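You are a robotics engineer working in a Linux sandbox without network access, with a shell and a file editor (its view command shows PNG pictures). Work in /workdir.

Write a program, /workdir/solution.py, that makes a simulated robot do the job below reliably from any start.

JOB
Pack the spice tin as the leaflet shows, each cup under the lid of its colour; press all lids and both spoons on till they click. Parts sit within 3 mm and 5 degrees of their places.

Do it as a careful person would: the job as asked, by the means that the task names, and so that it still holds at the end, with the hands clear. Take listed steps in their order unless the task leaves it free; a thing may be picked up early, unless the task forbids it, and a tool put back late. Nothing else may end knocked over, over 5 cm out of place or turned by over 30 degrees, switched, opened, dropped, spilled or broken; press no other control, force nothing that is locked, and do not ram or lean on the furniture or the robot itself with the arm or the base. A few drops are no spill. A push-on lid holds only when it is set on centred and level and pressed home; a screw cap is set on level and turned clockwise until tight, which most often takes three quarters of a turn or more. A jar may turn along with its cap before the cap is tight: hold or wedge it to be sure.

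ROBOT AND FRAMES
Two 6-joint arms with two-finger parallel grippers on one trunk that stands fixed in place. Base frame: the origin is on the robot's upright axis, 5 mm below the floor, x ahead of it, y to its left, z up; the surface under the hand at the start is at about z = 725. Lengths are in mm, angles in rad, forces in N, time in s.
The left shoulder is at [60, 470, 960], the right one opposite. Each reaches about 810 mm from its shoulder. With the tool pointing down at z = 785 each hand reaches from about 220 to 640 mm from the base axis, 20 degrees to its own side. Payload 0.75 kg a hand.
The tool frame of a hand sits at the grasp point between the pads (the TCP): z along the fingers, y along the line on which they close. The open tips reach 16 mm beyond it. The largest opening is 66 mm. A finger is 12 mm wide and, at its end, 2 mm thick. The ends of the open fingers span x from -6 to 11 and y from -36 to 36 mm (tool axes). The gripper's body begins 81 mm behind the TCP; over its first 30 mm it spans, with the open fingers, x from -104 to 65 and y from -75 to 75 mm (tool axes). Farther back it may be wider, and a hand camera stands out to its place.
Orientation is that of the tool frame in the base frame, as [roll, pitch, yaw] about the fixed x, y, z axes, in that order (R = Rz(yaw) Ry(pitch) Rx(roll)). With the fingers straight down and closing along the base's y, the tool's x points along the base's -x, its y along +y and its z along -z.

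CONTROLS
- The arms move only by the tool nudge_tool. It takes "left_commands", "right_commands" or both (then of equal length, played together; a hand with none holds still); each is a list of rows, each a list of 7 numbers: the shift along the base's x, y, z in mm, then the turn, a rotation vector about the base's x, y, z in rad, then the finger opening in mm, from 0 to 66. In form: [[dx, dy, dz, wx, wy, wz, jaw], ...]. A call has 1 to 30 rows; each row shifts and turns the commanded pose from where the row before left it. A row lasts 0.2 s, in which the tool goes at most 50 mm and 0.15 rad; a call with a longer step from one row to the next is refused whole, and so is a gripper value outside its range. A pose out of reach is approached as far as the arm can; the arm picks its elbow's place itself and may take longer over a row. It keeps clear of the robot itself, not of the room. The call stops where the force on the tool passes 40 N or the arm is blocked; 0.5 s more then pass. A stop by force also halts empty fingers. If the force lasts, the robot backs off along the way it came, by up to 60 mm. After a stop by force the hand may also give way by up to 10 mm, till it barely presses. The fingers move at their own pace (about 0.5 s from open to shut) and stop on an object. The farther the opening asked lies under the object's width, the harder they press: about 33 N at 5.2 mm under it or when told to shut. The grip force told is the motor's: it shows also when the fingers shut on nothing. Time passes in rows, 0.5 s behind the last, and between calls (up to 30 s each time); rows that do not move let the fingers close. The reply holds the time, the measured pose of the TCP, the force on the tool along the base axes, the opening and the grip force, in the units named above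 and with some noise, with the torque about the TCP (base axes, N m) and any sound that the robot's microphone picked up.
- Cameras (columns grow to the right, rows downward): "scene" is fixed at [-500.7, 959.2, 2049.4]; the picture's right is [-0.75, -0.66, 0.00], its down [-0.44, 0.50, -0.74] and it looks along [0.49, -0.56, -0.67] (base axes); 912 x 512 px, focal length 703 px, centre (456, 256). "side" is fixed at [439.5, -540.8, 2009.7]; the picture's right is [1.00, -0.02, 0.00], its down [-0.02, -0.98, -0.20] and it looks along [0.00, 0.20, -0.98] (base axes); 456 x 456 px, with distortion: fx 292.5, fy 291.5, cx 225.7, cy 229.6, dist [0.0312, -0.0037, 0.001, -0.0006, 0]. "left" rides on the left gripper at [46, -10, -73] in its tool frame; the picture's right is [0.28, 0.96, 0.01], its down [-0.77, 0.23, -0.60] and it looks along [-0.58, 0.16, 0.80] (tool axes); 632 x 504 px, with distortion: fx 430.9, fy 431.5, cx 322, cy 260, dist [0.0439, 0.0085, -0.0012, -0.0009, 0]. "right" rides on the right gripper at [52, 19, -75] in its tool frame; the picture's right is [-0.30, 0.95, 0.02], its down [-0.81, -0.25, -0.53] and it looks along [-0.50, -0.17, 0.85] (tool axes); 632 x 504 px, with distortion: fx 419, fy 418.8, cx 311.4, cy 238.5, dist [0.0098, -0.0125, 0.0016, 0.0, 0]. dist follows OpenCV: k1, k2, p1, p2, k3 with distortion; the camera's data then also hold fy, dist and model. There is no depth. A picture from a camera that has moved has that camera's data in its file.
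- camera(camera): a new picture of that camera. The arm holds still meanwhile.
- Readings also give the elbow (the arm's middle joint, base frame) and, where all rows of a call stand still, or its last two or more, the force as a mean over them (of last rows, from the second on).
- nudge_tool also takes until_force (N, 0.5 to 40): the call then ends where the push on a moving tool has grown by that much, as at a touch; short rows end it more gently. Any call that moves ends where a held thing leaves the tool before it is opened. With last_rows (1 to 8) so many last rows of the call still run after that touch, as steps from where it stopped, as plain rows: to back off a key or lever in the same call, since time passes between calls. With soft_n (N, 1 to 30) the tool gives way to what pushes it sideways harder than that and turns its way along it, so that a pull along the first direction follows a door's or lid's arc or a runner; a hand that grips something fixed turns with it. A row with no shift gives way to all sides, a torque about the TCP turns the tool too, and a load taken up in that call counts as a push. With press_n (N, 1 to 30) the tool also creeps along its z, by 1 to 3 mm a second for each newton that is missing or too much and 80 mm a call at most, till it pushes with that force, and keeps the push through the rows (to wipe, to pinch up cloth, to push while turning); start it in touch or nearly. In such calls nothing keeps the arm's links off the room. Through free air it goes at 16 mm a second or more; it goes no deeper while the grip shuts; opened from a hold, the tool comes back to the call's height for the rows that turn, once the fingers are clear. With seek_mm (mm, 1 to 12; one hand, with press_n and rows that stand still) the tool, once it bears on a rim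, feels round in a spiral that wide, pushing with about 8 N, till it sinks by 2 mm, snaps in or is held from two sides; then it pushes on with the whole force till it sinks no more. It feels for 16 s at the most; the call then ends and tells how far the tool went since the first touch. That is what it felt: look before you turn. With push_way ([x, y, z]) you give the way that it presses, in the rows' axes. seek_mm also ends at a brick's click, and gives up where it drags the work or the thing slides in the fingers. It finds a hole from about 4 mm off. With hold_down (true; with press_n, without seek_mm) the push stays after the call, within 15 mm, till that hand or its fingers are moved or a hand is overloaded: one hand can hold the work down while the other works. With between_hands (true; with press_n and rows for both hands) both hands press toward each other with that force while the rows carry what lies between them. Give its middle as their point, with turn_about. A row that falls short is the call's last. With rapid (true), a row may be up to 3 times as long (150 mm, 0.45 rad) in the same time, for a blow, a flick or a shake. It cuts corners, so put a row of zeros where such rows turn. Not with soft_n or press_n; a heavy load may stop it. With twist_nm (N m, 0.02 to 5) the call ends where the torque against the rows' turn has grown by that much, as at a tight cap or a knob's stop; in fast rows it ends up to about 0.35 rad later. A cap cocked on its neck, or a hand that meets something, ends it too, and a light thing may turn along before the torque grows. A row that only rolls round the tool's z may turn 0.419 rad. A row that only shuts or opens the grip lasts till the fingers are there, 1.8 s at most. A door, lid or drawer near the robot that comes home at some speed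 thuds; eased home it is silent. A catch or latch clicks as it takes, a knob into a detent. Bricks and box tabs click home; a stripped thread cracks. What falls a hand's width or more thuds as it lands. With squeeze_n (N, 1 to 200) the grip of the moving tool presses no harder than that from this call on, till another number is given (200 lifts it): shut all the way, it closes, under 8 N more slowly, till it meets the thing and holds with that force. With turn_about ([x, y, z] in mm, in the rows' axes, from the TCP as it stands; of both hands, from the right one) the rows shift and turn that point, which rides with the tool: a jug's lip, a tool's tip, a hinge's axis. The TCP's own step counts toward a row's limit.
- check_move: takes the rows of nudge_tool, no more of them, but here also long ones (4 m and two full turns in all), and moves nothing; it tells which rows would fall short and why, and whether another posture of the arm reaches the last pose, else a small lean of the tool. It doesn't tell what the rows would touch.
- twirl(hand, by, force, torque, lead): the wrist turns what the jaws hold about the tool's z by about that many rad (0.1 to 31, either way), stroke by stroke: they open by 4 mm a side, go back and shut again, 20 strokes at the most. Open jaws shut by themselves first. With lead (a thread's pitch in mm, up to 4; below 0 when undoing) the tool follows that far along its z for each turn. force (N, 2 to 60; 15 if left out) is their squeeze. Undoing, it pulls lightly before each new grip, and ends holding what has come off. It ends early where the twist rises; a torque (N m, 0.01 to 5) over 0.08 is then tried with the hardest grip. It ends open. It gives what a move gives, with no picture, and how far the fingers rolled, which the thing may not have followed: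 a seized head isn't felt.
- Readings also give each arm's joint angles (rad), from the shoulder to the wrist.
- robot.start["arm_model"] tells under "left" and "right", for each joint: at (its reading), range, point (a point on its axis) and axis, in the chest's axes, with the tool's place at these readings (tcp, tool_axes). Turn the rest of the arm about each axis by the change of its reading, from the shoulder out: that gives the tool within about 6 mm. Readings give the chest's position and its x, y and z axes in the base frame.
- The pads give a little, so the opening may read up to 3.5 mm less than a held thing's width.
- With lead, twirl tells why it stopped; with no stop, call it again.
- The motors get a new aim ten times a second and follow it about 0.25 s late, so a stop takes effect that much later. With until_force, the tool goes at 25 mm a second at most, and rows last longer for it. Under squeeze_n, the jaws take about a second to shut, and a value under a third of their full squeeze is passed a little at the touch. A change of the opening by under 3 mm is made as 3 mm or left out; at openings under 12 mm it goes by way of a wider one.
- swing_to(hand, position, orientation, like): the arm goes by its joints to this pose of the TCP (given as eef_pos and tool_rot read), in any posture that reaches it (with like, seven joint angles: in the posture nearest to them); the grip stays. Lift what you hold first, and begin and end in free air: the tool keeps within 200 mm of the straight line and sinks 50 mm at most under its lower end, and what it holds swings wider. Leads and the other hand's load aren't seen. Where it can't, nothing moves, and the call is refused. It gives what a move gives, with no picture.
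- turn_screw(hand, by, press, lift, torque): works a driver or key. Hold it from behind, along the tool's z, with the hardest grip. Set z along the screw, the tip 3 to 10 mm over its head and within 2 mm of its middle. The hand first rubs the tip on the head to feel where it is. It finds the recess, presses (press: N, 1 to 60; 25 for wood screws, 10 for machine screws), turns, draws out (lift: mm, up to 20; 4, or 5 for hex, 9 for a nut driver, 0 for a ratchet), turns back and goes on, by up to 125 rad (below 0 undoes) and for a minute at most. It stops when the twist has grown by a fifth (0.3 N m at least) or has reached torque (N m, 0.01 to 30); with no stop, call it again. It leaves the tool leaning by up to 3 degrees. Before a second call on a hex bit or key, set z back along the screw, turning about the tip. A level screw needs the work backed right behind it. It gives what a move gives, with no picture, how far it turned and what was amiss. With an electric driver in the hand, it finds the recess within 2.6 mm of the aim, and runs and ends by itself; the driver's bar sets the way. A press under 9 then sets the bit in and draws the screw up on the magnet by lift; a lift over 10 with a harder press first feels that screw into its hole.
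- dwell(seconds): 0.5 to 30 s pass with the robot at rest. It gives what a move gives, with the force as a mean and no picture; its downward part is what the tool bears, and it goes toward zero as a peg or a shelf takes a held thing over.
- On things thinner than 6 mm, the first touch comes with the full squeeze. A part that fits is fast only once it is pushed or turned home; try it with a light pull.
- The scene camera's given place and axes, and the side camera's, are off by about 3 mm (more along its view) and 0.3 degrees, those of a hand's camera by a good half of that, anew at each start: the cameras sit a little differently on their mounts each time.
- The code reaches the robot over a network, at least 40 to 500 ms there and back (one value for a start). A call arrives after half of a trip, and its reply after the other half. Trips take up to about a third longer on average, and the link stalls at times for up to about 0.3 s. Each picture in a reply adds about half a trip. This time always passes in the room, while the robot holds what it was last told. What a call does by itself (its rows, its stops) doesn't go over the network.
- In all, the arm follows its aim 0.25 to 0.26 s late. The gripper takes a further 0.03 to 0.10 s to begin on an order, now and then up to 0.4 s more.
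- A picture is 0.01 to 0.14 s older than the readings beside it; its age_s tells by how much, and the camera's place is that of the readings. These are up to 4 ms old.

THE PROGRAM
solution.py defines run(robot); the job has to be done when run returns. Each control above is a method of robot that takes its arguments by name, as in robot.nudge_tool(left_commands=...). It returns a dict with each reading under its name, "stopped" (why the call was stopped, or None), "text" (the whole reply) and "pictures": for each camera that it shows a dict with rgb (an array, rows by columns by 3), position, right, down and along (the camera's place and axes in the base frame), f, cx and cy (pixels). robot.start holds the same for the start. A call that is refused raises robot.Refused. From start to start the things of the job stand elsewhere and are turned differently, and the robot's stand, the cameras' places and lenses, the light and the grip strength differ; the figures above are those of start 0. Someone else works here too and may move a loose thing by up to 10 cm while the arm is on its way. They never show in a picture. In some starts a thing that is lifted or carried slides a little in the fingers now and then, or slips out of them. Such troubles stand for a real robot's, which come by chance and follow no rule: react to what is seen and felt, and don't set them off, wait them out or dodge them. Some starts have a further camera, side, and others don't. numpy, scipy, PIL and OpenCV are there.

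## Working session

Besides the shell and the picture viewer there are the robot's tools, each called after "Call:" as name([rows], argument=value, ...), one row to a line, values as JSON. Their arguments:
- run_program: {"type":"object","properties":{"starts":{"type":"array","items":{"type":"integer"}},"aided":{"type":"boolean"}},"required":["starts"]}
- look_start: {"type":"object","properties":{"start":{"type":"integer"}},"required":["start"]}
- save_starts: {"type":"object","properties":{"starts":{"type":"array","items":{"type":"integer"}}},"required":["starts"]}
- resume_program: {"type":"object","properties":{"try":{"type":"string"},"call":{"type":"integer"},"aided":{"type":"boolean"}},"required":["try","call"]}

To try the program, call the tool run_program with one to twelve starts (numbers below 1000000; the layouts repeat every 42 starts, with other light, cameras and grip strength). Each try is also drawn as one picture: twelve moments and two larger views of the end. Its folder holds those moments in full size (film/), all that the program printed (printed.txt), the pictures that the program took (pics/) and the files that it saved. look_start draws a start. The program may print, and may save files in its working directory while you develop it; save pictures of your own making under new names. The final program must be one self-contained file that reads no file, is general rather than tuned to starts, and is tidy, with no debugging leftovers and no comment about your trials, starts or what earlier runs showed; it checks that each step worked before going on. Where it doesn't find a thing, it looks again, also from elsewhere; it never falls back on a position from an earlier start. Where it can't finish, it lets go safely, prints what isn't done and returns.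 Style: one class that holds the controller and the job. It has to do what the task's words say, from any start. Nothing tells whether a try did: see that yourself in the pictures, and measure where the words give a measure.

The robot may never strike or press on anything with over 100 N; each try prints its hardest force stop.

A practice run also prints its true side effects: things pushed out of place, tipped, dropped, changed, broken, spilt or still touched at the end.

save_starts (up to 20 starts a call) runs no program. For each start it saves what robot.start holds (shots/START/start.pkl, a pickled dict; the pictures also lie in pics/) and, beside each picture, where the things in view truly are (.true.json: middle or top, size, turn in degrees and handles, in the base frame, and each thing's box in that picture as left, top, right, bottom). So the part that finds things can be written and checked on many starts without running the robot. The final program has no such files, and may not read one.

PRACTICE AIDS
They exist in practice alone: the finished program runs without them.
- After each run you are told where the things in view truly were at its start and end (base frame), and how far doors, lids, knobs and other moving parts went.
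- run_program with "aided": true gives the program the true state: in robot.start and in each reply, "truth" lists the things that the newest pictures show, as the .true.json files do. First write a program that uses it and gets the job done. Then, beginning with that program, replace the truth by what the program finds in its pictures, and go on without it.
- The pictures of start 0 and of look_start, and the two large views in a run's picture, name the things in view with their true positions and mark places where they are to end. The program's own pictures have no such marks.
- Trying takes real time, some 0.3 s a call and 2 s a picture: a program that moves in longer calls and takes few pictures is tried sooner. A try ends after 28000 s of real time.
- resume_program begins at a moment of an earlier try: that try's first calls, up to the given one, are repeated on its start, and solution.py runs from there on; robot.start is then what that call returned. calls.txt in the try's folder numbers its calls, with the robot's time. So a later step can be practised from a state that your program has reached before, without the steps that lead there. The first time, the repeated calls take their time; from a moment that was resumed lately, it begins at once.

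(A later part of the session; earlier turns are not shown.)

```bash
cd /workdir; cat src/a_head.py src/g_control.py src/i_plan.py
```

```text
"""Packs the spice tin with two soft arms that are guided by their hand cameras."""
from itertools import product

import cv2
import numpy as np
from scipy import sparse
from scipy.optimize import linear_sum_assignment
from scipy.sparse.csgraph import connected_components
from scipy.spatial import ConvexHull, cKDTree
from scipy.spatial.transform import Rotation

HANDS = ("right", "left")
JOINTS = [0, 1, 3, 4, 5, 6]  # the readings list a seventh joint that cannot move
UP = np.array([0.0, 0.0, 1.0])
OPEN = 66.0
REACH = 590.0  # of the wrist from the shoulder
EASY_REACH = 570.0  # beyond this, the joints' friction reads as nearly enough force to stop the arm
HIGH = 1085.0  # a tool at this height clears everything on the table
STAND = (182.0, 815.0, 28.0)  # the robot's own plate: its front edge, middle height and half thickness
DETOUR = 4.0  # what setting a part down on its way costs, in the planner's measure of awkwardness
SHIFT = 90.0  # the farthest that the tin is drawn toward the arms
HOPELESS = 150.0  # a carry that costs more is not tried
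STIFFNESS = 1000.0 * np.array([200, 265, 400, 150, 100, 100])  # of the joints, in N mm a radian
PLAY = np.array([1.5, 0.8, 0.8, 3.0, 0.8, 3.0]) / 1000  # how far each joint moves till its friction has built up
BENDS = np.array([0, 1, 1, 0, 1, 0])  # the joints that bear the arm's weight
STEERS = np.array([1, 0, 0, 0, 1, 0])  # the joints that give way most readily to a level push
TIP = np.array([3.0, 0.0, 16.5])  # the point between the fingertips, in tool axes
# Sections of a finger: z, its edges in x, and its faces in y from half the opening.
FINGER = np.array([[16.5, -2.0, 8.0, 0.15, 2.3], [-38.5, -21.5, 19.3, 5.5, 25.5],
                   [-49.0, -25.5, 30.0, 6.5, 27.5], [-61.0, -29.0, 30.0, 7.0, 28.0]])


class Record:
    """A bundle of named values."""

    def __init__(self, **values):
        self.__dict__.update(values)

    def but(self, **changes):
        return Record(**{**vars(self), **changes})


def cheapest(choices):
    return min(choices, key=lambda choice: choice.cost)


class Trouble(Exception):
    """A step did not work out."""


class Packer:
    """Moves the arms, keeps track of the parts and packs the tin."""

    def __init__(self, robot):
        self.robot = robot
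        self.arms = self.right, self.left = [arm_of(robot.start, hand) for hand in HANDS]
        self.views, self.parts, self.trays, self.clicks = [], [], [], 0
        self.heading = 0.0  # from the tin's middle to the first cup of the ring
        self.read(robot.start)

    # ------------------------------------------------------------ the controller

    def read(self, reply):
        for arm in self.arms:
            arm.q, arm.width = joints_of(arm, reply), reply[arm.hand + "_gripper_width"]
            arm.p, arm.axes, arm.J = forward(arm, arm.q + arm.errors[:6])
            arm.force = np.array(reply[arm.hand + "_ft_force"])
        self.listen(reply)

    def listen(self, reply):
        self.clicks += any(sound in str(reply.get("heard")) for sound in ("snap", "click"))
        return reply

    def send(self, arm, aims):
        """Leads the commanded pose through the given joint angles."""
        rows, (p, R, _) = [], forward(arm, arm.aim)
        for aim in aims:
            at, axes, _ = forward(arm, aim)
            step = np.r_[at - p, turn_of(axes @ R.T)]
            parts = 1 + int(max(norm(step[:3]) / 49, norm(step[3:]) / 0.145))
            rows += [(step / parts).tolist() + [float(arm.jaw)]] * parts
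            p, R = at, axes
        arm.aim, arm.parked = aims[-1], False
        for first in range(0, len(rows), 30):
            reply = self.robot.nudge_tool(**{arm.hand + "_commands": rows[first:first + 30]})
            self.read(reply)
            if reply["stopped"]:
                arm.aim, arm.sense, arm.doubt = arm.q + lead(arm, arm.q, 0), np.zeros(6), 3.0
                raise Trouble(f"the {arm.hand} arm was stopped: {reply['stopped']}")
            if any("out of reach" in note for note in reply):
                self.synchronise(arm)
                raise Trouble(f"a pose was out of the {arm.hand} arm's reach")

    def follow(self, arm, path, rest=1):
        """Moves along joint angles, leading each joint by what its friction holds it back."""
        aims, q, gain = [], arm.q, arm.doubt / (1 + arm.doubt)
        spare = arm.spare + gain * (arm.aim - q - lead(arm, q, arm.sense) - arm.spare)
        arm.sense, arm.doubt = BENDS * arm.sense, gain + 0.1 + np.abs(path[-1] - q)[:3].max() / 0.06
        for goal in path:
            arm.sense = np.clip(arm.sense + (goal - q) / PLAY, -1, 1)
            arm.spare = spare * np.exp(-np.abs(goal - arm.q) / (0.05 + 0.2 * BENDS))
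            aims.append(goal + lead(arm, goal, arm.sense) + arm.spare)
            q = goal
        self.send(arm, aims + aims[-1:] * rest)

    def move(self, arm, *legs, rest=1):
        """Goes in straight lines through legs of place, axes and millimetres a row."""
        path, q = [], arm.q + arm.errors[:6]
        for place, axes, pace in legs:
            p, R, _ = forward(arm, q)
            goal = inverse(arm, place, axes, q if norm(place - p) + 200 * norm(turn_of(axes @ R.T)) < 120
                           else posture(arm, place, axes))
            count = 1 + int(max(norm(place - p), 300 * np.abs(goal - q)[3:].max()) / pace)
            for share in np.arange(1, count) / count:
                tilt = R @ turn(share * np.cross(axes[2], R[2]))
                path.append(inverse(arm, p + share * (place - p), tilt, q + share * (goal - q), any_heading=True))
            path.append(goal)
            q = goal
        self.follow(arm, [q - arm.errors[:6] for q in path], rest)
        if norm(arm.p - place) > 30:
            self.synchronise(arm)
            raise Trouble(f"the {arm.hand} arm fell short")

    def set_jaws(self, arm, opening):
        rows = 2 + int(abs(opening - arm.width) / 25)
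        arm.jaw = min(opening, OPEN)
        self.send(arm, [arm.aim] * rows)

    def guide(self, arm, point, goal, axes, heights, tolerance):
        """Lets a point that rides with the tool down by stages, lining it up over a goal on the way.

        It stops where something holds it up. Returns where the point has got to, from the goal.
        """
        miss = arm.p + arm.axes @ point - goal
        for height in heights:
            drop = miss[2] - height
            if drop < 0.7:
                continue
            askew, pace = norm(turn_of(axes @ arm.axes.T)) > 0.025 * tolerance, np.clip(drop / 3, 2, 12)
            if askew or norm(miss[:2]) > tolerance or arm.sense[1] < 1:
                R = axes if askew else arm.axes
                self.move(arm, (goal + UP * height - R @ point, R, pace))
            else:
                p, R, _ = forward(arm, arm.aim)
                depths = np.r_[np.arange(pace, drop, pace), drop, drop]
                self.send(arm, [inverse(arm, p - UP * depth, R, arm.aim) for depth in depths])
            miss = arm.p + arm.axes @ point - goal
            if miss[2] > height + (3.5 if arm.force[2] > 6 else 5.5):
                arm.doubt = 0.0
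                break
        return miss

    def rise(self, arm, height):
        """Lifts the tool, slowly and straight at first."""
        self.move(arm, (arm.p + UP * min(height, 12), arm.axes, 4),
                  (in_reach(arm, arm.p + UP * height, arm.axes, REACH), arm.axes, 20))

    def travel(self, arm, place, axes):
        """Goes to a pose over the top of the work, with the other arm out of the way."""
        self.park(self.arms[arm is self.right])
        level, pace = (self.table + 90, 32) if arm.load else (HIGH if arm.parked else self.table + 150, 45)
        legs = [(in_reach(arm, p * [1, 1, 0] + UP * level, R), R, pace)
                for p, R in ((arm.p, arm.axes), (place, axes)) if p[2] < level - 10]
        self.move(arm, *legs, (in_reach(arm, place, axes), axes, pace))

    def park(self, arm):
        if not arm.parked:
            heading = 0.45 * arm.side
            self.move(arm, (in_reach(arm, arm.p * [1, 1, 0] + UP * HIGH, arm.axes), arm.axes, 45),
                      (arm.shoulder * [1, 1, 0] + 300 * way(heading) + UP * HIGH, tool_axes(heading, 0), 45))
            arm.parked = True

    def synchronise(self, arm):
        """Sets the commanded pose, which cannot be read, to a known one."""
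        aim = arm.q + lead(arm, arm.q, arm.sense)
        p, R, _ = forward(arm, aim)
        try:
            self.read(self.robot.swing_to(hand=arm.hand, position=p.tolist(), like=np.insert(aim, 2, 0).tolist(),
                                          orientation=Rotation.from_matrix(R).as_euler("xyz").tolist()))
            arm.aim = aim
        except self.robot.Refused:
            pass

    # ------------------------------------------------------------ planning

    def clearance(self, points, ignore):
        """How far each point is from the tin, the trays, the parts, the table and the robot's own stand."""
        def beside(across, above):
            return np.hypot(np.maximum(across, 0), np.maximum(above, 0)) + np.minimum(np.maximum(across, above), 0)

        z, middle = points[..., 2], points.reshape(-1, 3).mean(0)
        wall = np.abs(norm(points[..., :2] - self.tin.at[:2]) - (BORE + TIN.radius) / 2 * self.size) - 1.6
        gap = np.minimum(beside(wall, z - self.tin.at[2] - TIN.height * self.size), z - self.table + 1)
        gap = np.minimum(gap, beside(points[..., 0] - STAND[0], np.abs(z - STAND[1]) - STAND[2]))
        for tray in self.trays:
            gap = np.minimum(gap, beside(np.abs(self.outside(tray, points) + 4) - 3.5, z - self.table - tray.kind.height))
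        for thing in self.parts:
            if thing is not ignore and norm((thing.at - middle)[:2]) < thing.kind.radius + 100:
                for x, y, radius, top in self.size * np.array(thing.kind.solids):
                    at = thing.at + thing.axes @ [x, y, 0]
                    gap = np.minimum(gap, beside(norm(points[..., :2] - at[:2]) - radius, z - at[2] - top))
        return gap

    def pose_costs(self, arm, tips, axes, opening, ignore):
        """How awkward it is to have the fingertips at these places with these axes."""
        tips, p = np.broadcast_arrays(tips, tips - axes @ TIP)
        wrist = p - arm.tool_length * axes[..., 2] - arm.shoulder
        far = np.maximum(norm(wrist), norm(wrist + UP * 35))
        swing = np.abs(wrap(heading_of(axes[..., 1]) - np.pi / 2 - heading_of(wrist)))
        lean = np.arccos(-np.clip(axes[..., 2, 2], -1, 1))
        bend, rise = np.arccos(np.minimum(norm(wrist) / arm.span, 1)), np.arcsin(wrist[..., 2] / norm(wrist))
        pitch = np.arctan2(-axes[..., 2, 2], (axes[..., 2] * way(heading_of(wrist))).sum(-1)) - bend + rise
        cost = (4 * lean ** 2 + 300 * np.maximum(lean - 0.5, 0) ** 2 + 0.15 * swing ** 2
                + (np.maximum(far - 545, 0) / 22) ** 2 + (np.maximum(far - 570, 0) / 6) ** 2 + 30 * np.maximum(0.35 - pitch, 0))
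        fine = (far < REACH) & (swing < 2.6) & (np.pi / 2 - bend - rise - arm.straight < arm.limits[1, 1] - 0.03)
        if fine.any():
            points = p[fine][:, None] + hand_points(opening) @ axes[fine].transpose(0, 2, 1)
            gap = np.minimum(self.clearance(points, ignore).min(1),
                             np.maximum(self.clutter.query(points[:, -45:], distance_upper_bound=50)[0].min(1) / 6, 1))
            # Pressing commands a pose far below the true one, so over the tin the hand may not overhang the stand.
            over_tin = norm((tips[fine] - self.tin.at)[:, :2]) < BORE
            gap[over_tin] = np.minimum(gap, points[..., 0].min(1) - STAND[0] - 6)[over_tin]
            cost[fine] += 0.35 * np.maximum(4.5 - gap, 0) ** 2 + 20 * np.maximum(-gap, 0)
        return np.where(fine, cost, np.inf)

    def best_pose(self, tips, thing, opening=0.0, penalties=0.0):
        """The arm and the axes with which the fingertips best get to a place on a thing."""
        costs = np.array([self.pose_costs(arm, tips, POSES, opening, thing) + penalties for arm in self.arms])
        arm, pose = np.unravel_index(costs.argmin(), costs.shape)
        return self.arms[arm], POSES[pose]

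    def grip_point(self, grip, site, axes):
        """Where the fingertips hold a thing at a site, with their lowest corner at the grip's height."""
        lean = axes[..., 2] @ site.axes * [1, 1, 0]
        point = self.size * np.array([grip.x, 0, grip.height]) + grip.ahead * lean + 5 * norm(lean)[..., None] * UP
        return site.at + point @ site.axes.T

    def grip_costs(self, arm, thing, site):
        """The ways to hold a thing at a site, by heading and lean: their grips, axes and costs."""
        ways = []
        for grip in thing.kind.grips:
            axes = site.axes @ grip.axes
            tips = self.grip_point(grip, site, axes) + UP * (CUP.height + 3 - grip.height) * (thing.kind is CUP and site.packed)
            costs = self.pose_costs(arm, tips, axes, grip.width * self.size + (3 if site is thing else grip.room), thing)
            if site.packed:
                costs = (costs + 3) * (1 + thing.failed_with.count(arm)) - 3 + (np.inf if ways else 0)
            ways.append(([grip] * len(axes), axes, costs))
        grips, axes, costs = map(np.concatenate, zip(*ways))
        return Record(arm=arm, site=site, grips=grips, axes=axes, costs=costs)

    def opening_for(self, thing, width, tips, axes):
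        """The fingertips' place and opening that keep best clear of both a thing and what is around it."""
        def cost(sides):
            hand = hand_points(width + sum(sides)) - TIP + [0, (sides[1] - sides[0]) / 2, 0]
            gap = self.clearance(tips + hand @ axes.T, thing).min()
            return sum(max(6 - room, 0) ** 2 for room in (gap, *sides)) + 100 * (width + sum(sides) > OPEN)

        sides = min(product((1.5, 2.5, 3.5, 4.5, 6), repeat=2), key=cost)
        return tips + (sides[1] - sides[0]) / 2 * axes[:, 1], width + sum(sides)

    @staticmethod
    def best_carry(thing, taking, leaving):
        """The cheapest way to take a thing and to leave it with the same hold on it."""
        total = taking.costs[:, None] + leaving.costs
        if thing.kind in (GLASS, SPOON):
            total[~np.eye(len(total), dtype=bool)] = np.inf
        take, leave, lean = np.unravel_index(total.argmin(), total.shape)
        return Record(cost=total.min(), arm=taking.arm, site=leaving.site, grip=taking.grips[take],
                      take=taking.axes[take, lean], leave=leaving.axes[leave, lean])

    def overhang(self, places):
        """How far places lie beyond the part of the table that is worked on."""
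        return (places[:, :2] @ self.area[:, :2].T + self.area[:, 2]).max(1)

    def free_spots(self, radius, ignore):
        """Level places on the table or a tray with nothing within radius."""
        spots = np.mgrid[200:720:5, -600:600:5, self.table:self.table + 1].reshape(3, -1).T
        rims = np.min([self.outside(tray, spots) for tray in self.trays], 0)
        spots[:, 2] += TRAY_FLOOR * (rims < 0)
        free = self.overhang(spots) < -12 - 0.8 * radius
        free &= np.abs(rims + 6) > radius + 6
        for thing in self.parts + [self.tin]:
            if thing is not ignore and not (thing.packed and ignore is self.tin):
                for x, y, reach, _ in self.size * np.array(thing.kind.solids):
                    free &= norm((spots - thing.at - thing.axes @ [x, y, 0])[:, :2]) > radius + reach
        return spots[free]

    def resting_spots(self, thing, first, second):
        """A few free spots at which one arm might leave a thing for another."""
        spots = self.free_spots(thing.kind.radius * self.size + 5, thing)
        for favour in (0, 50, -50):
            if len(spots):
                far = np.maximum(norm((spots - first.shoulder)[:, :2]) + favour, norm((spots - second.shoulder)[:, :2]) - favour)
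                spot = spots[np.argmin(np.maximum(far, 520) + 0.05 * norm(spots - thing.at))]
                spots = spots[norm(spots - spot) > 20]
                yield spot

    def detours(self, thing, taking, arm):
        """Carries of a thing to resting sites, each with the ways in which an arm can take it on from there."""
        headings = np.arange(24 if thing.kind in (GLASS, SPOON) else 1) * np.pi / 12
        for spot, heading in product(self.resting_spots(thing, taking.arm, arm), headings):
            site = Record(at=spot, axes=turn(UP * heading), packed=False)
            yield self.best_carry(thing, taking, self.grip_costs(taking.arm, thing, site)), self.grip_costs(arm, thing, site)

    def plans(self, thing, goals):
        """For each goal, the next carry that brings a thing there, straight or by way of a resting site."""
        takings, known = [self.grip_costs(arm, thing, thing) for arm in self.arms], {}
        for goal in goals:
            ends = [self.grip_costs(arm, thing, goal) for arm in self.arms]
            best = cheapest(self.best_carry(thing, *pair) for pair in zip(takings, ends))
            for taking, end in product(takings, ends):
                if taking.costs.min() + DETOUR + end.costs.min() < best.cost:
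                    if (taking, end.arm) not in known:
                        known[taking, end.arm] = list(self.detours(thing, taking, end.arm))
                    for carry, onward in known[taking, end.arm]:
                        cost = carry.cost + DETOUR + self.best_carry(thing, onward, end).cost
                        best = cheapest([best, carry.but(cost=cost)])
            yield best

    def place_for_tin(self):
        """Where the tin is handiest for both arms, or where it stands if that is nearly as good."""
        def strain(distance):
            return (np.maximum(distance - 600, 0) / 30) ** 2 + (np.maximum(distance - 680, 0) / 8) ** 2

        def distances(places):
            return [norm((places - arm.shoulder)[..., :2]) for arm in self.arms]

        spots = self.free_spots(TIN.radius * self.size + 3, self.tin)
        spots = spots[(norm(spots - self.tin.at) < SHIFT) & (spots[:, 2] == self.table)]
        spots, rests = np.vstack([self.tin.at, spots]), self.free_spots(CUP.radius * self.size + 6, self.tin)
        rests = rests[np.argsort(np.max(distances(rests), 0))[:600]]
        covered = norm(spots[:, None] - rests) < (TIN.radius + CUP.radius) * self.size + 10
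        relay = DETOUR + np.where(covered, np.inf, sum(map(strain, distances(rests)))).min(1)
        right, left = distances(spots)
        costs = 2 * np.minimum(strain(left), strain(np.maximum(right, distances(self.glass.at)[0] - 20)))
        for own, other, ahead in ((right, left, 50), (right, left, 90), (left, right, 0), (left, right, 50)):
            costs += np.minimum(strain(own + ahead), strain(other + ahead) + relay)
        costs += (np.maximum(STAND[0] + 160 - spots[:, 0], 0) / 20) ** 2
        costs[0] -= 10 if self.tops() else 1.5
        return spots[np.argmin(costs + 0.03 * norm(spots - self.tin.at))]

    def choose_heading(self):
        """Turns the ring of cups, and the clips with it, to where the arms get at them best."""
        headings, sites = np.arange(24) * np.pi / 12, []
        for self.heading in headings:
            goals = [self.goals(thing)[0] for thing in self.cups[1:] + [self.glass]]
            sites.append(goals + 2 * self.clips(goals[-1]))
        things, parts, self.parts = self.cups[1:] + [self.glass] + self.spoons + self.spoons[::-1], self.parts, self.spoons
        costs = np.array([[min(carry.cost, HOPELESS) for carry in self.plans(*pair)] for pair in zip(things, zip(*sites))])
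        totals = costs[:-4].sum(0) + [costs[-4:-2].sum(0), costs[-2:].sum(0)]
        swap, best = np.unravel_index(totals.argmin(), totals.shape)
        self.parts, self.heading, self.spoons = parts, headings[best], self.spoons[::-1] if swap else self.spoons
```

```bash
cd /workdir; cat src/j_skills.py src/k_job.py
```

```text
    # ------------------------------------------------------------ the places in the tin

    def slot(self, index):
        """Where the foot of a cup belongs."""
        outward = way(self.heading + (index - 1) * np.pi / 3) * (index > 0)
        return self.tin.at + self.size * (UP * TIN_FLOOR + RING * outward)

    def gap_for(self, thing, place):
        """The spot near its place where a cup or a lid best passes its neighbours and the wall."""
        spots, radius = place + np.mgrid[-4:4.1:0.2, -4:4.1:0.2, 0:1].reshape(3, -1).T, thing.kind.radius * self.size
        room = [BORE * self.size - radius - norm((spots - self.tin.at)[:, :2])]
        room += [norm((spots - other.at)[:, :2]) - 2 * radius for other in self.parts if other.packed and other.kind is thing.kind]
        return spots[np.argmin((np.maximum(1.6 - np.array(room), 0) ** 2).sum(0) + 0.2 * norm(spots - place) ** 2)]

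    def clips(self, glass):
        """The sites of the two spoons on the glass lid."""
        axes = glass.axes @ turn(UP * np.pi * (glass.axes[:, 1] @ way(self.heading) > 0))
        return [Record(at=glass.at + self.size * axes @ [0, y, SPOON_SEAT], axes=axes, packed=True) for y in (-CLIP, CLIP)]

    def base_of(self, thing):
        """What a part is set on."""
        return self.cups[self.lids.index(thing)] if thing.kind is LID else self.glass if thing.kind is SPOON else self.tin

    def goals(self, thing):
        """The sites at which a part counts as packed."""
        if thing.kind is SPOON:
            return [self.clips(self.glass)[self.spoons.index(thing)]]
        if thing.kind is GLASS:
            return [Record(at=self.tin.at + UP * GLASS_SEAT * self.size, axes=turn(UP * (self.heading + angle)), packed=True)
                    for angle in (-np.pi / 2, np.pi / 2)]
        place = self.slot(self.cups.index(thing)) if thing.kind is CUP else self.base_of(thing).at + UP * LID_SEAT * self.size
        return [Record(at=self.gap_for(thing, place), axes=np.eye(3), packed=True)]

    def tops(self):
        """What shows of each packed cup: its lid, or else the cup."""
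        return [lid if lid.packed else cup for cup, lid in zip(self.cups, self.lids) if cup.packed]

    def see_tin(self, views):
        """Fits the tin with what is packed to close views, as a whole and one by one. Returns the things found."""
        shown = [self.glass] if self.glass.packed else [self.tin] + self.tops()
        outline = np.vstack([np.c_[edges[:, :3] @ thing.axes.T + (thing.at - self.tin.at) / self.size,
                                   edges[:, 3:6] @ thing.axes.T, edges[:, 6]]
                             for thing in shown for edges in [thing.kind.outline]])
        whole = Record(at=np.r_[self.tin.at[:2], self.table], axes=np.eye(3), size=self.size)
        support, seen = fit(views, whole, [2.5, 2.5, 1, 0, 0, 0, 0], outline, whole)
        found = {}
        for thing in shown:
            trial = thing.but(at=thing.at + whole.at - self.tin.at)
            if np.greater(fit(views, trial, [1.5, 1.5, 0, 0, 0, 0.02, 0], tin=whole), (0.65, 0.3)).all():
                found[thing] = trial
        if shown[0] not in found and (support < (0.55 if len(found) < 2 else 0.42) or seen * len(outline) < 30):
            return []
        for thing, trial in [(self.tin, whole), *found.items()]:
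            self.adopt(thing, trial)
        for cup, lid in zip(self.cups, self.lids):
            if lid.packed:
                cup.at = lid.at - UP * LID_SEAT * self.size
        turns = [wrap(heading_of(cup.at - self.tin.at) - heading_of(self.slot(i) - self.tin.at))
                 for i, cup in enumerate(self.cups) if i and cup.packed]
        self.heading += np.mean(turns or 0)
        return [self.tin, *found]

    # ------------------------------------------------------------ handling the parts

    def inspect(self, arm, thing, tips, axes):
        """Finds a thing from a short way back along the fingers."""
        place, arm.jaw = tips - axes @ [-5, 0, 60 + thing.kind.radius], OPEN
        self.travel(arm, place, axes)
        self.synchronise(arm)
        views = [self.look(arm)]
        if not (thing in self.see_tin(views) if thing.packed else self.locate(views, thing)):
            before = thing.at
            self.seek(self.tin if thing.packed else thing)
            if norm(thing.at - before) > 5:
                raise Trouble(f"the {thing.name} was moved")
            self.travel(arm, place, axes)
        return views

    def reach_for(self, arm, thing, axes, tips, opening):
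        """Brings the fingertips straight down to a place on a thing. Returns where they have got to, from there."""
        top, place, arm.jaw = thing.at[2] + thing.kind.height * self.size - tips[2], tips - axes @ TIP, opening
        self.move(arm, (in_reach(arm, place + UP * (top + 30), axes, REACH), axes, 20), (place + UP * (top + 11), axes, 8))
        for heights in ((top + 6, top + 2, 3, 0), [0]):
            miss = self.guide(arm, TIP, tips, axes, heights, 1.0)
            if miss[2] < 2 and norm(miss[:2]) < 3:
                return miss
            if miss[2] > 3.5:
                break
        self.rise(arm, 40)
        raise Trouble(f"the fingers did not get down to the {thing.name}")

    def drag_tin(self, goal):
        """Hooks the shut fingers inside the tin's rim and draws it along."""
        tin, onward = self.tin, way(heading_of(goal - self.tin.at))
        hook = self.size * (66 * onward + 48 * UP)
        arm, axes = self.best_pose(tin.at + hook, tin)
        self.inspect(arm, tin, tin.at + hook * UP, axes)
        self.reach_for(arm, tin, axes, tin.at + hook, 0)
        shift = (goal - tin.at) * [1, 1, 0]
        self.move(arm, (arm.p + shift + 9 * onward, axes, 4))
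        self.adopt(tin, Record(at=tin.at + shift, axes=tin.axes))
        self.move(arm, (arm.p - 5 * onward + UP * 3, axes, 3), (arm.p + UP * 40, axes, 10))
        self.seek(tin)

    def grasp(self, thing, carry):
        arm, grip, axes, expected = carry.arm, carry.grip, carry.take, thing.axes
        self.inspect(arm, thing, self.grip_point(grip, thing, axes) + axes @ [20, 0, -15] * (thing.kind is SPOON), axes)
        change = turn_of(thing.axes @ expected.T) if thing.kind in (GLASS, SPOON) else np.cross(expected[:, 2], thing.axes[:, 2])
        if norm(change) > 0.15:
            raise Trouble(f"the {thing.name} has turned")
        axes, width = turn(change) @ axes, grip.width * self.size
        self.reach_for(arm, thing, axes, *self.opening_for(thing, width, self.grip_point(grip, thing, axes), axes))
        self.set_jaws(arm, max(width - 9, 0))
        arm.load, arm.grip = thing, grip
        arm.hold, arm.hold_axes = arm.axes.T @ (thing.at - arm.p) * [1, 0, 1], axes.T @ thing.axes
        if not holds(arm) or abs(arm.width - width) > 5:
            self.release(arm, thing)
            raise Trouble(f"the fingers missed the {thing.name}")

    def hold_pose(self, arm, site, axes):
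        """The tool's axes, near the given ones, at which its load stands as at the site, or nearly so if that is far out."""
        level = site.axes @ arm.hold_axes.T
        if arm.load.kind in (CUP, LID):
            level = turn(UP * (heading_of(axes[:, 1]) - heading_of(level[:, 1]))) @ level
        for lift in np.linspace(0, 1.6 if site.packed else 4.5, 10):
            axes = turn(-lift / arm.load.kind.radius * way(bearing(arm, site.at) + np.pi / 2)) @ level
            if stretch(arm, site.at - axes @ arm.hold, axes) < EASY_REACH - 4:
                break
        return axes

    def vantage(self, arm, view, site, place, axes):
        """The tool place near the given one from which a site shows best past the load in the view."""
        base = self.base_of(arm.load)
        edge = base.at + base.size * base.kind.outline[:, :3] @ base.axes.T
        edge = edge[norm((edge - site.at)[:, :2]) < (55 if base is self.glass else np.inf)]
        places = place + np.mgrid[-130:131:10, -130:131:10, 0:1].reshape(3, -1).T
        seen = sample(view, project(view, (edge - places[:, None]) @ axes @ view.axes.T + view.p))[1].mean(1)
        costs = self.pose_costs(arm, places + axes @ TIP, np.tile(axes, (len(places), 1, 1)), arm.width, arm.load)
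        costs = np.minimum(costs, 500) + 0.3 * np.maximum(self.overhang(places + axes @ arm.hold) + 20, 0)
        costs += 10 * (norm(places - arm.p) < 30)
        return places[np.argmax(np.minimum(seen, 0.85) - 0.002 * norm(places - place) - costs / 20)]

    def bring(self, carry):
        """Carries the load over its site. Returns the site as a close look shows it, and the tool's axes for it."""
        arm, site, thing = carry.arm, carry.site, carry.arm.load
        height = max(self.tin.at[2] + TIN.height * self.size + (50 if thing.kind is SPOON else 22), site.at[2] + 45)
        self.rise(arm, height - load_place(arm)[2])
        place = np.r_[site.at[:2], height] - carry.leave @ arm.hold
        if site.packed:
            place = self.vantage(arm, self.see_load(arm)[0], site, place, carry.leave)
        self.travel(arm, place, carry.leave)
        view, seen = self.see_load(arm)
        if site.packed:
            if not seen:
                raise Trouble(f"the {thing.name} sits askew in the fingers")
            if not self.see_tin([view]):
                raise Trouble("the tin is not where it was")
            site = min(self.goals(thing), key=lambda goal: norm(goal.at - site.at) + np.abs(goal.axes - site.axes).sum())
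        axes = self.hold_pose(arm, site, carry.leave)
        if stretch(arm, site.at - axes @ arm.hold, axes) > REACH + 3:
            raise Trouble(f"the {thing.name} cannot be set down as it is held")
        inward = (self.tin.at - site.at) * [0.06, 0.06, 0] * (site.packed and thing.kind is not SPOON)
        self.move(arm, (in_reach(arm, np.r_[site.at[:2], height - 8] + inward - axes @ arm.hold, axes, REACH), axes, 15))
        self.guide(arm, arm.hold, site.at + inward * 0.7, axes, [thing.kind.entry * self.size * site.packed + 12], 1.0)
        return site, axes

    def line_up(self, arm, site, axes):
        """Lets the load down till it is just over its site and in line with it. Returns how far it has yet to sink."""
        entry = arm.load.kind.entry * self.size
        for tolerance in (0.8, 1.0, 1.3, 2.0):
            miss = self.guide(arm, arm.hold, site.at + UP * entry, axes, (9, 6.5, 4, 2), 0.5)
            if norm(miss[:2]) < tolerance and miss[2] < 4:
                return entry
            self.move(arm, (arm.p + UP * 16, axes, 5), (arm.p + UP * 10, axes, 3))
        raise Trouble(f"the {arm.load.name} could not be lined up")

    def sink_cup(self, arm, site, axes):
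        """Lowers a cup to the tin's floor or, between others, till the fingertips are just over their rims."""
        cup, entry = arm.load, self.line_up(arm, site, axes)
        before = arm.hold_axes[:, 2]
        if (self.guide(arm, arm.hold, site.at, axes, [entry - 8], 2.0)[2] > entry - 4
                or not self.see_load(arm)[1] or norm(arm.hold_axes[:, 2] - before) > 0.1):
            raise Trouble(f"the {cup.name} caught on its neighbours")
        tips = ((finger_corners(arm.width) - arm.hold) @ axes[2]).min()
        least = (entry + 1 - tips) * (len(self.tops()) > 1)
        self.guide(arm, arm.hold, self.slot(self.cups.index(cup)), axes, least + np.array([9, 6, 3, 0]), 0.6)

    def press(self, arm, point, goal, clicks):
        """Bears down harder and harder, keeping a point that rides with the tool over the goal, till there is a click."""
        slack, arm.doubt = arm.aim - arm.q, 0.0
        for _ in range(18):
            if self.clicks > clicks or arm.force[2] > 32:
                break
            lever = arm.axes @ point
            J = arm.J[:3] + np.cross(arm.J[3:].T, lever).T
            step = 0.7 * np.linalg.pinv(J[:2] * STEERS) @ excess((goal - arm.p - lever)[:2], 0.3) - 3 * J[2] / STIFFNESS
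            step[2] -= 100 * excess(arm.force[:2], 10) @ way(bearing(arm, arm.p))[:2] / STIFFNESS[2]
            self.send(arm, [arm.aim + step] * 2)
        self.send(arm, [arm.q + slack] * 2)

    def settle(self, arm):
        """Lifts a cup that is held by its lid just off the floor and eases it to its slot."""
        slot, axes, floor = self.slot(self.lids.index(arm.load)), arm.axes, arm.p[2]
        for _ in range(5):
            self.move(arm, (np.r_[(slot - axes @ arm.hold)[:2], floor + 2.5], axes, 2))
            if arm.p[2] > floor + 1.3 and norm((load_place(arm) - slot)[:2]) < 1.2:
                break

    def release(self, arm, site):
        thing, arm.load = arm.load, None
        thing.at, thing.axes, thing.packed = np.r_[load_place(arm)[:2], site.at[2]], site.axes, site.packed
        self.set_jaws(arm, arm.grip.width * self.size + arm.grip.room)
        self.rise(arm, 40)

    def push_in(self, spoon, clicks):
        """Presses with shut fingertips on the middle of a spoon that lies loose in its clip."""
        top = UP * (SPOON.height * self.size + 2)
        arm, axes = self.best_pose(spoon.at + top, spoon)
        self.see_tin(self.inspect(arm, spoon, spoon.at + top, axes))
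        clip = self.goals(spoon)[0]
        if norm((spoon.at - clip.at)[:2]) > 2.2:
            raise Trouble(f"the {spoon.name} lies off its place")
        lowest_edge = axes[:, 0] * np.clip(-50 * axes[2, 0], -5, 5)
        self.reach_for(arm, spoon, axes, clip.at + top - lowest_edge, 0)
        self.attempt(self.press, arm, TIP, clip.at - lowest_edge, clicks)
        self.rise(arm, 40)

    def click_home(self, arm, site, axes, leeway):
        """Sets a lid or a spoon on its site and presses it till it clicks."""
        thing, clicks = arm.load, self.clicks
        entry = self.line_up(arm, site, axes)
        if self.guide(arm, arm.hold, site.at, axes, [1.0], 2.0)[2] > entry + leeway:
            raise Trouble(f"the {thing.name} caught on an edge")
        if thing.kind is SPOON:
            self.release(arm, site.but(packed=False))
            if self.clicks == clicks:
                self.attempt(self.push_in, thing, clicks)
        else:
            self.attempt(self.press, arm, arm.hold, site.at, clicks)
        if self.clicks == clicks:
            raise Trouble(f"the {thing.name} did not click")
        thing.packed = True

    def put(self, carry, leeway=0.0):
        arm, thing = carry.arm, carry.arm.load
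        site, axes = self.bring(carry)
        if not site.packed:
            if self.guide(arm, arm.hold, site.at, axes, (4, -1), 3.0)[2] > 7:
                raise Trouble(f"something is in the way of the {thing.name}")
        elif thing.kind is CUP:
            self.sink_cup(arm, site, axes)
        else:
            self.click_home(arm, site, axes, leeway)
            if thing.kind is LID:
                self.attempt(self.settle, arm)
        if arm.load:
            self.release(arm, site)

    # ------------------------------------------------------------ the job

    def attempt(self, step, *values):
        """Runs a step. False if it met with trouble."""
        try:
            step(*values)
        except Trouble as trouble:
            self.trouble = trouble
            return False
        return True

    def draw_tin_near(self):
        for _ in range(3):
            place = self.place_for_tin()
            if self.glass.packed or norm(place - self.tin.at) < 8:
                return
            self.attempt(self.drag_tin, place)

    def set_aside(self, back):
        """Puts the load back where it was taken, or else on a free spot, or else on whatever is under it."""
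        arm = back.arm
        for spot in [back.site.at, *self.resting_spots(arm.load, arm, arm)]:
            if holds(arm):
                self.attempt(self.put, back.but(site=back.site.but(at=spot)))
        site = back.site.but(at=np.r_[load_place(arm)[:2], self.table])
        if holds(arm):
            self.attempt(self.guide, arm, arm.hold, site.at, arm.axes, range(120, -1, -4), 3.0)
        if arm.load:
            self.release(arm, site)

    def transfer(self, thing):
        """Brings a part to its place, or a stage nearer to it."""
        self.draw_tin_near()
        carry = cheapest(self.plans(thing, self.goals(thing)))
        if carry.cost > HOPELESS:
            raise Trouble(f"the {thing.name} cannot be reached")
        self.grasp(thing, carry)
        back = carry.but(site=thing.but(axes=turn(UP * heading_of(thing.axes[:, 0]))), leave=carry.arm.axes)
        for leeway in (-0.8, -0.2, 2.0):
            if holds(carry.arm):
                self.attempt(self.put, carry, leeway)
        if carry.arm.load:
            thing.failed_with.append(carry.arm)
            self.set_aside(back)
            self.review()
            self.seek(thing)
        elif thing.packed and thing.kind is CUP and thing not in self.review([0.0]) and thing not in self.review():
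            thing.packed = False
            self.seek(thing)

    def pack(self, things):
        for thing in things:
            for _ in range(10):
                if not thing.packed:
                    self.attempt(self.transfer, thing)
            if not thing.packed:
                raise self.trouble

    def look_at_tin(self, swings=(-0.4, 0.4)):
        return self.sweep(self.nearest_arm(self.tin.at), [(self.tin.at, self.table + 175, swing, 0.25) for swing in swings])

    def review(self, swings=(-0.4, 0.4)):
        """Looks the tin over. Returns the things found."""
        found = self.see_tin(self.look_at_tin(swings))
        if not found:
            self.seek(self.tin)
            found = self.see_tin(self.look_at_tin())
        return found

    def off_slot(self, lid):
        return (lid.at - self.slot(self.lids.index(lid))) * [1, 1, 0]

    def straighten(self, lid):
        """Shuts the fingers on a closed cup's knob with their middle over its slot, which draws the cup there."""
        opening, askew = NUDGE.width + NUDGE.room, norm(np.cross(POSES[:, :, 1], self.off_slot(lid)))
        arm, axes = self.best_pose(self.grip_point(NUDGE, lid, POSES), lid, opening, 10 * askew ** 2)
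        self.inspect(arm, lid, self.grip_point(NUDGE, lid, axes), axes)
        across = axes[:, 1]
        home = self.grip_point(NUDGE, lid, axes) - self.off_slot(lid) @ across * across
        if any(abs(self.reach_for(arm, lid, axes, home, opening) @ across) < tolerance for tolerance in (0.5, 0.7, 1.0)):
            self.set_jaws(arm, NUDGE.width - 9)
            self.set_jaws(arm, opening)
        self.rise(arm, 40)

    def tidy(self):
        """Eases cups that stand off their slots back to them."""
        for tolerance in np.linspace(1.5, 2.1, 12):
            self.review()
            lid = max(self.lids, key=lambda lid: norm(self.off_slot(lid)))
            if norm(self.off_slot(lid)) < tolerance:
                return
            self.attempt(self.straighten, lid)

    def run(self):
        try:
            self.survey()
            self.draw_tin_near()
            self.choose_heading()
            self.pack(self.cups + self.lids)
            self.tidy()
            self.pack([self.glass] + self.spoons)
        except Trouble as trouble:
            left = ", ".join(thing.name for thing in self.parts if not thing.packed)
            print(f"Stopped because {trouble}. Not packed: {left or 'all parts'}.")
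        for arm in sorted(self.arms, key=lambda arm: arm.parked):
            self.attempt(self.park, arm)


def run(robot):
    Packer(robot).run()
```

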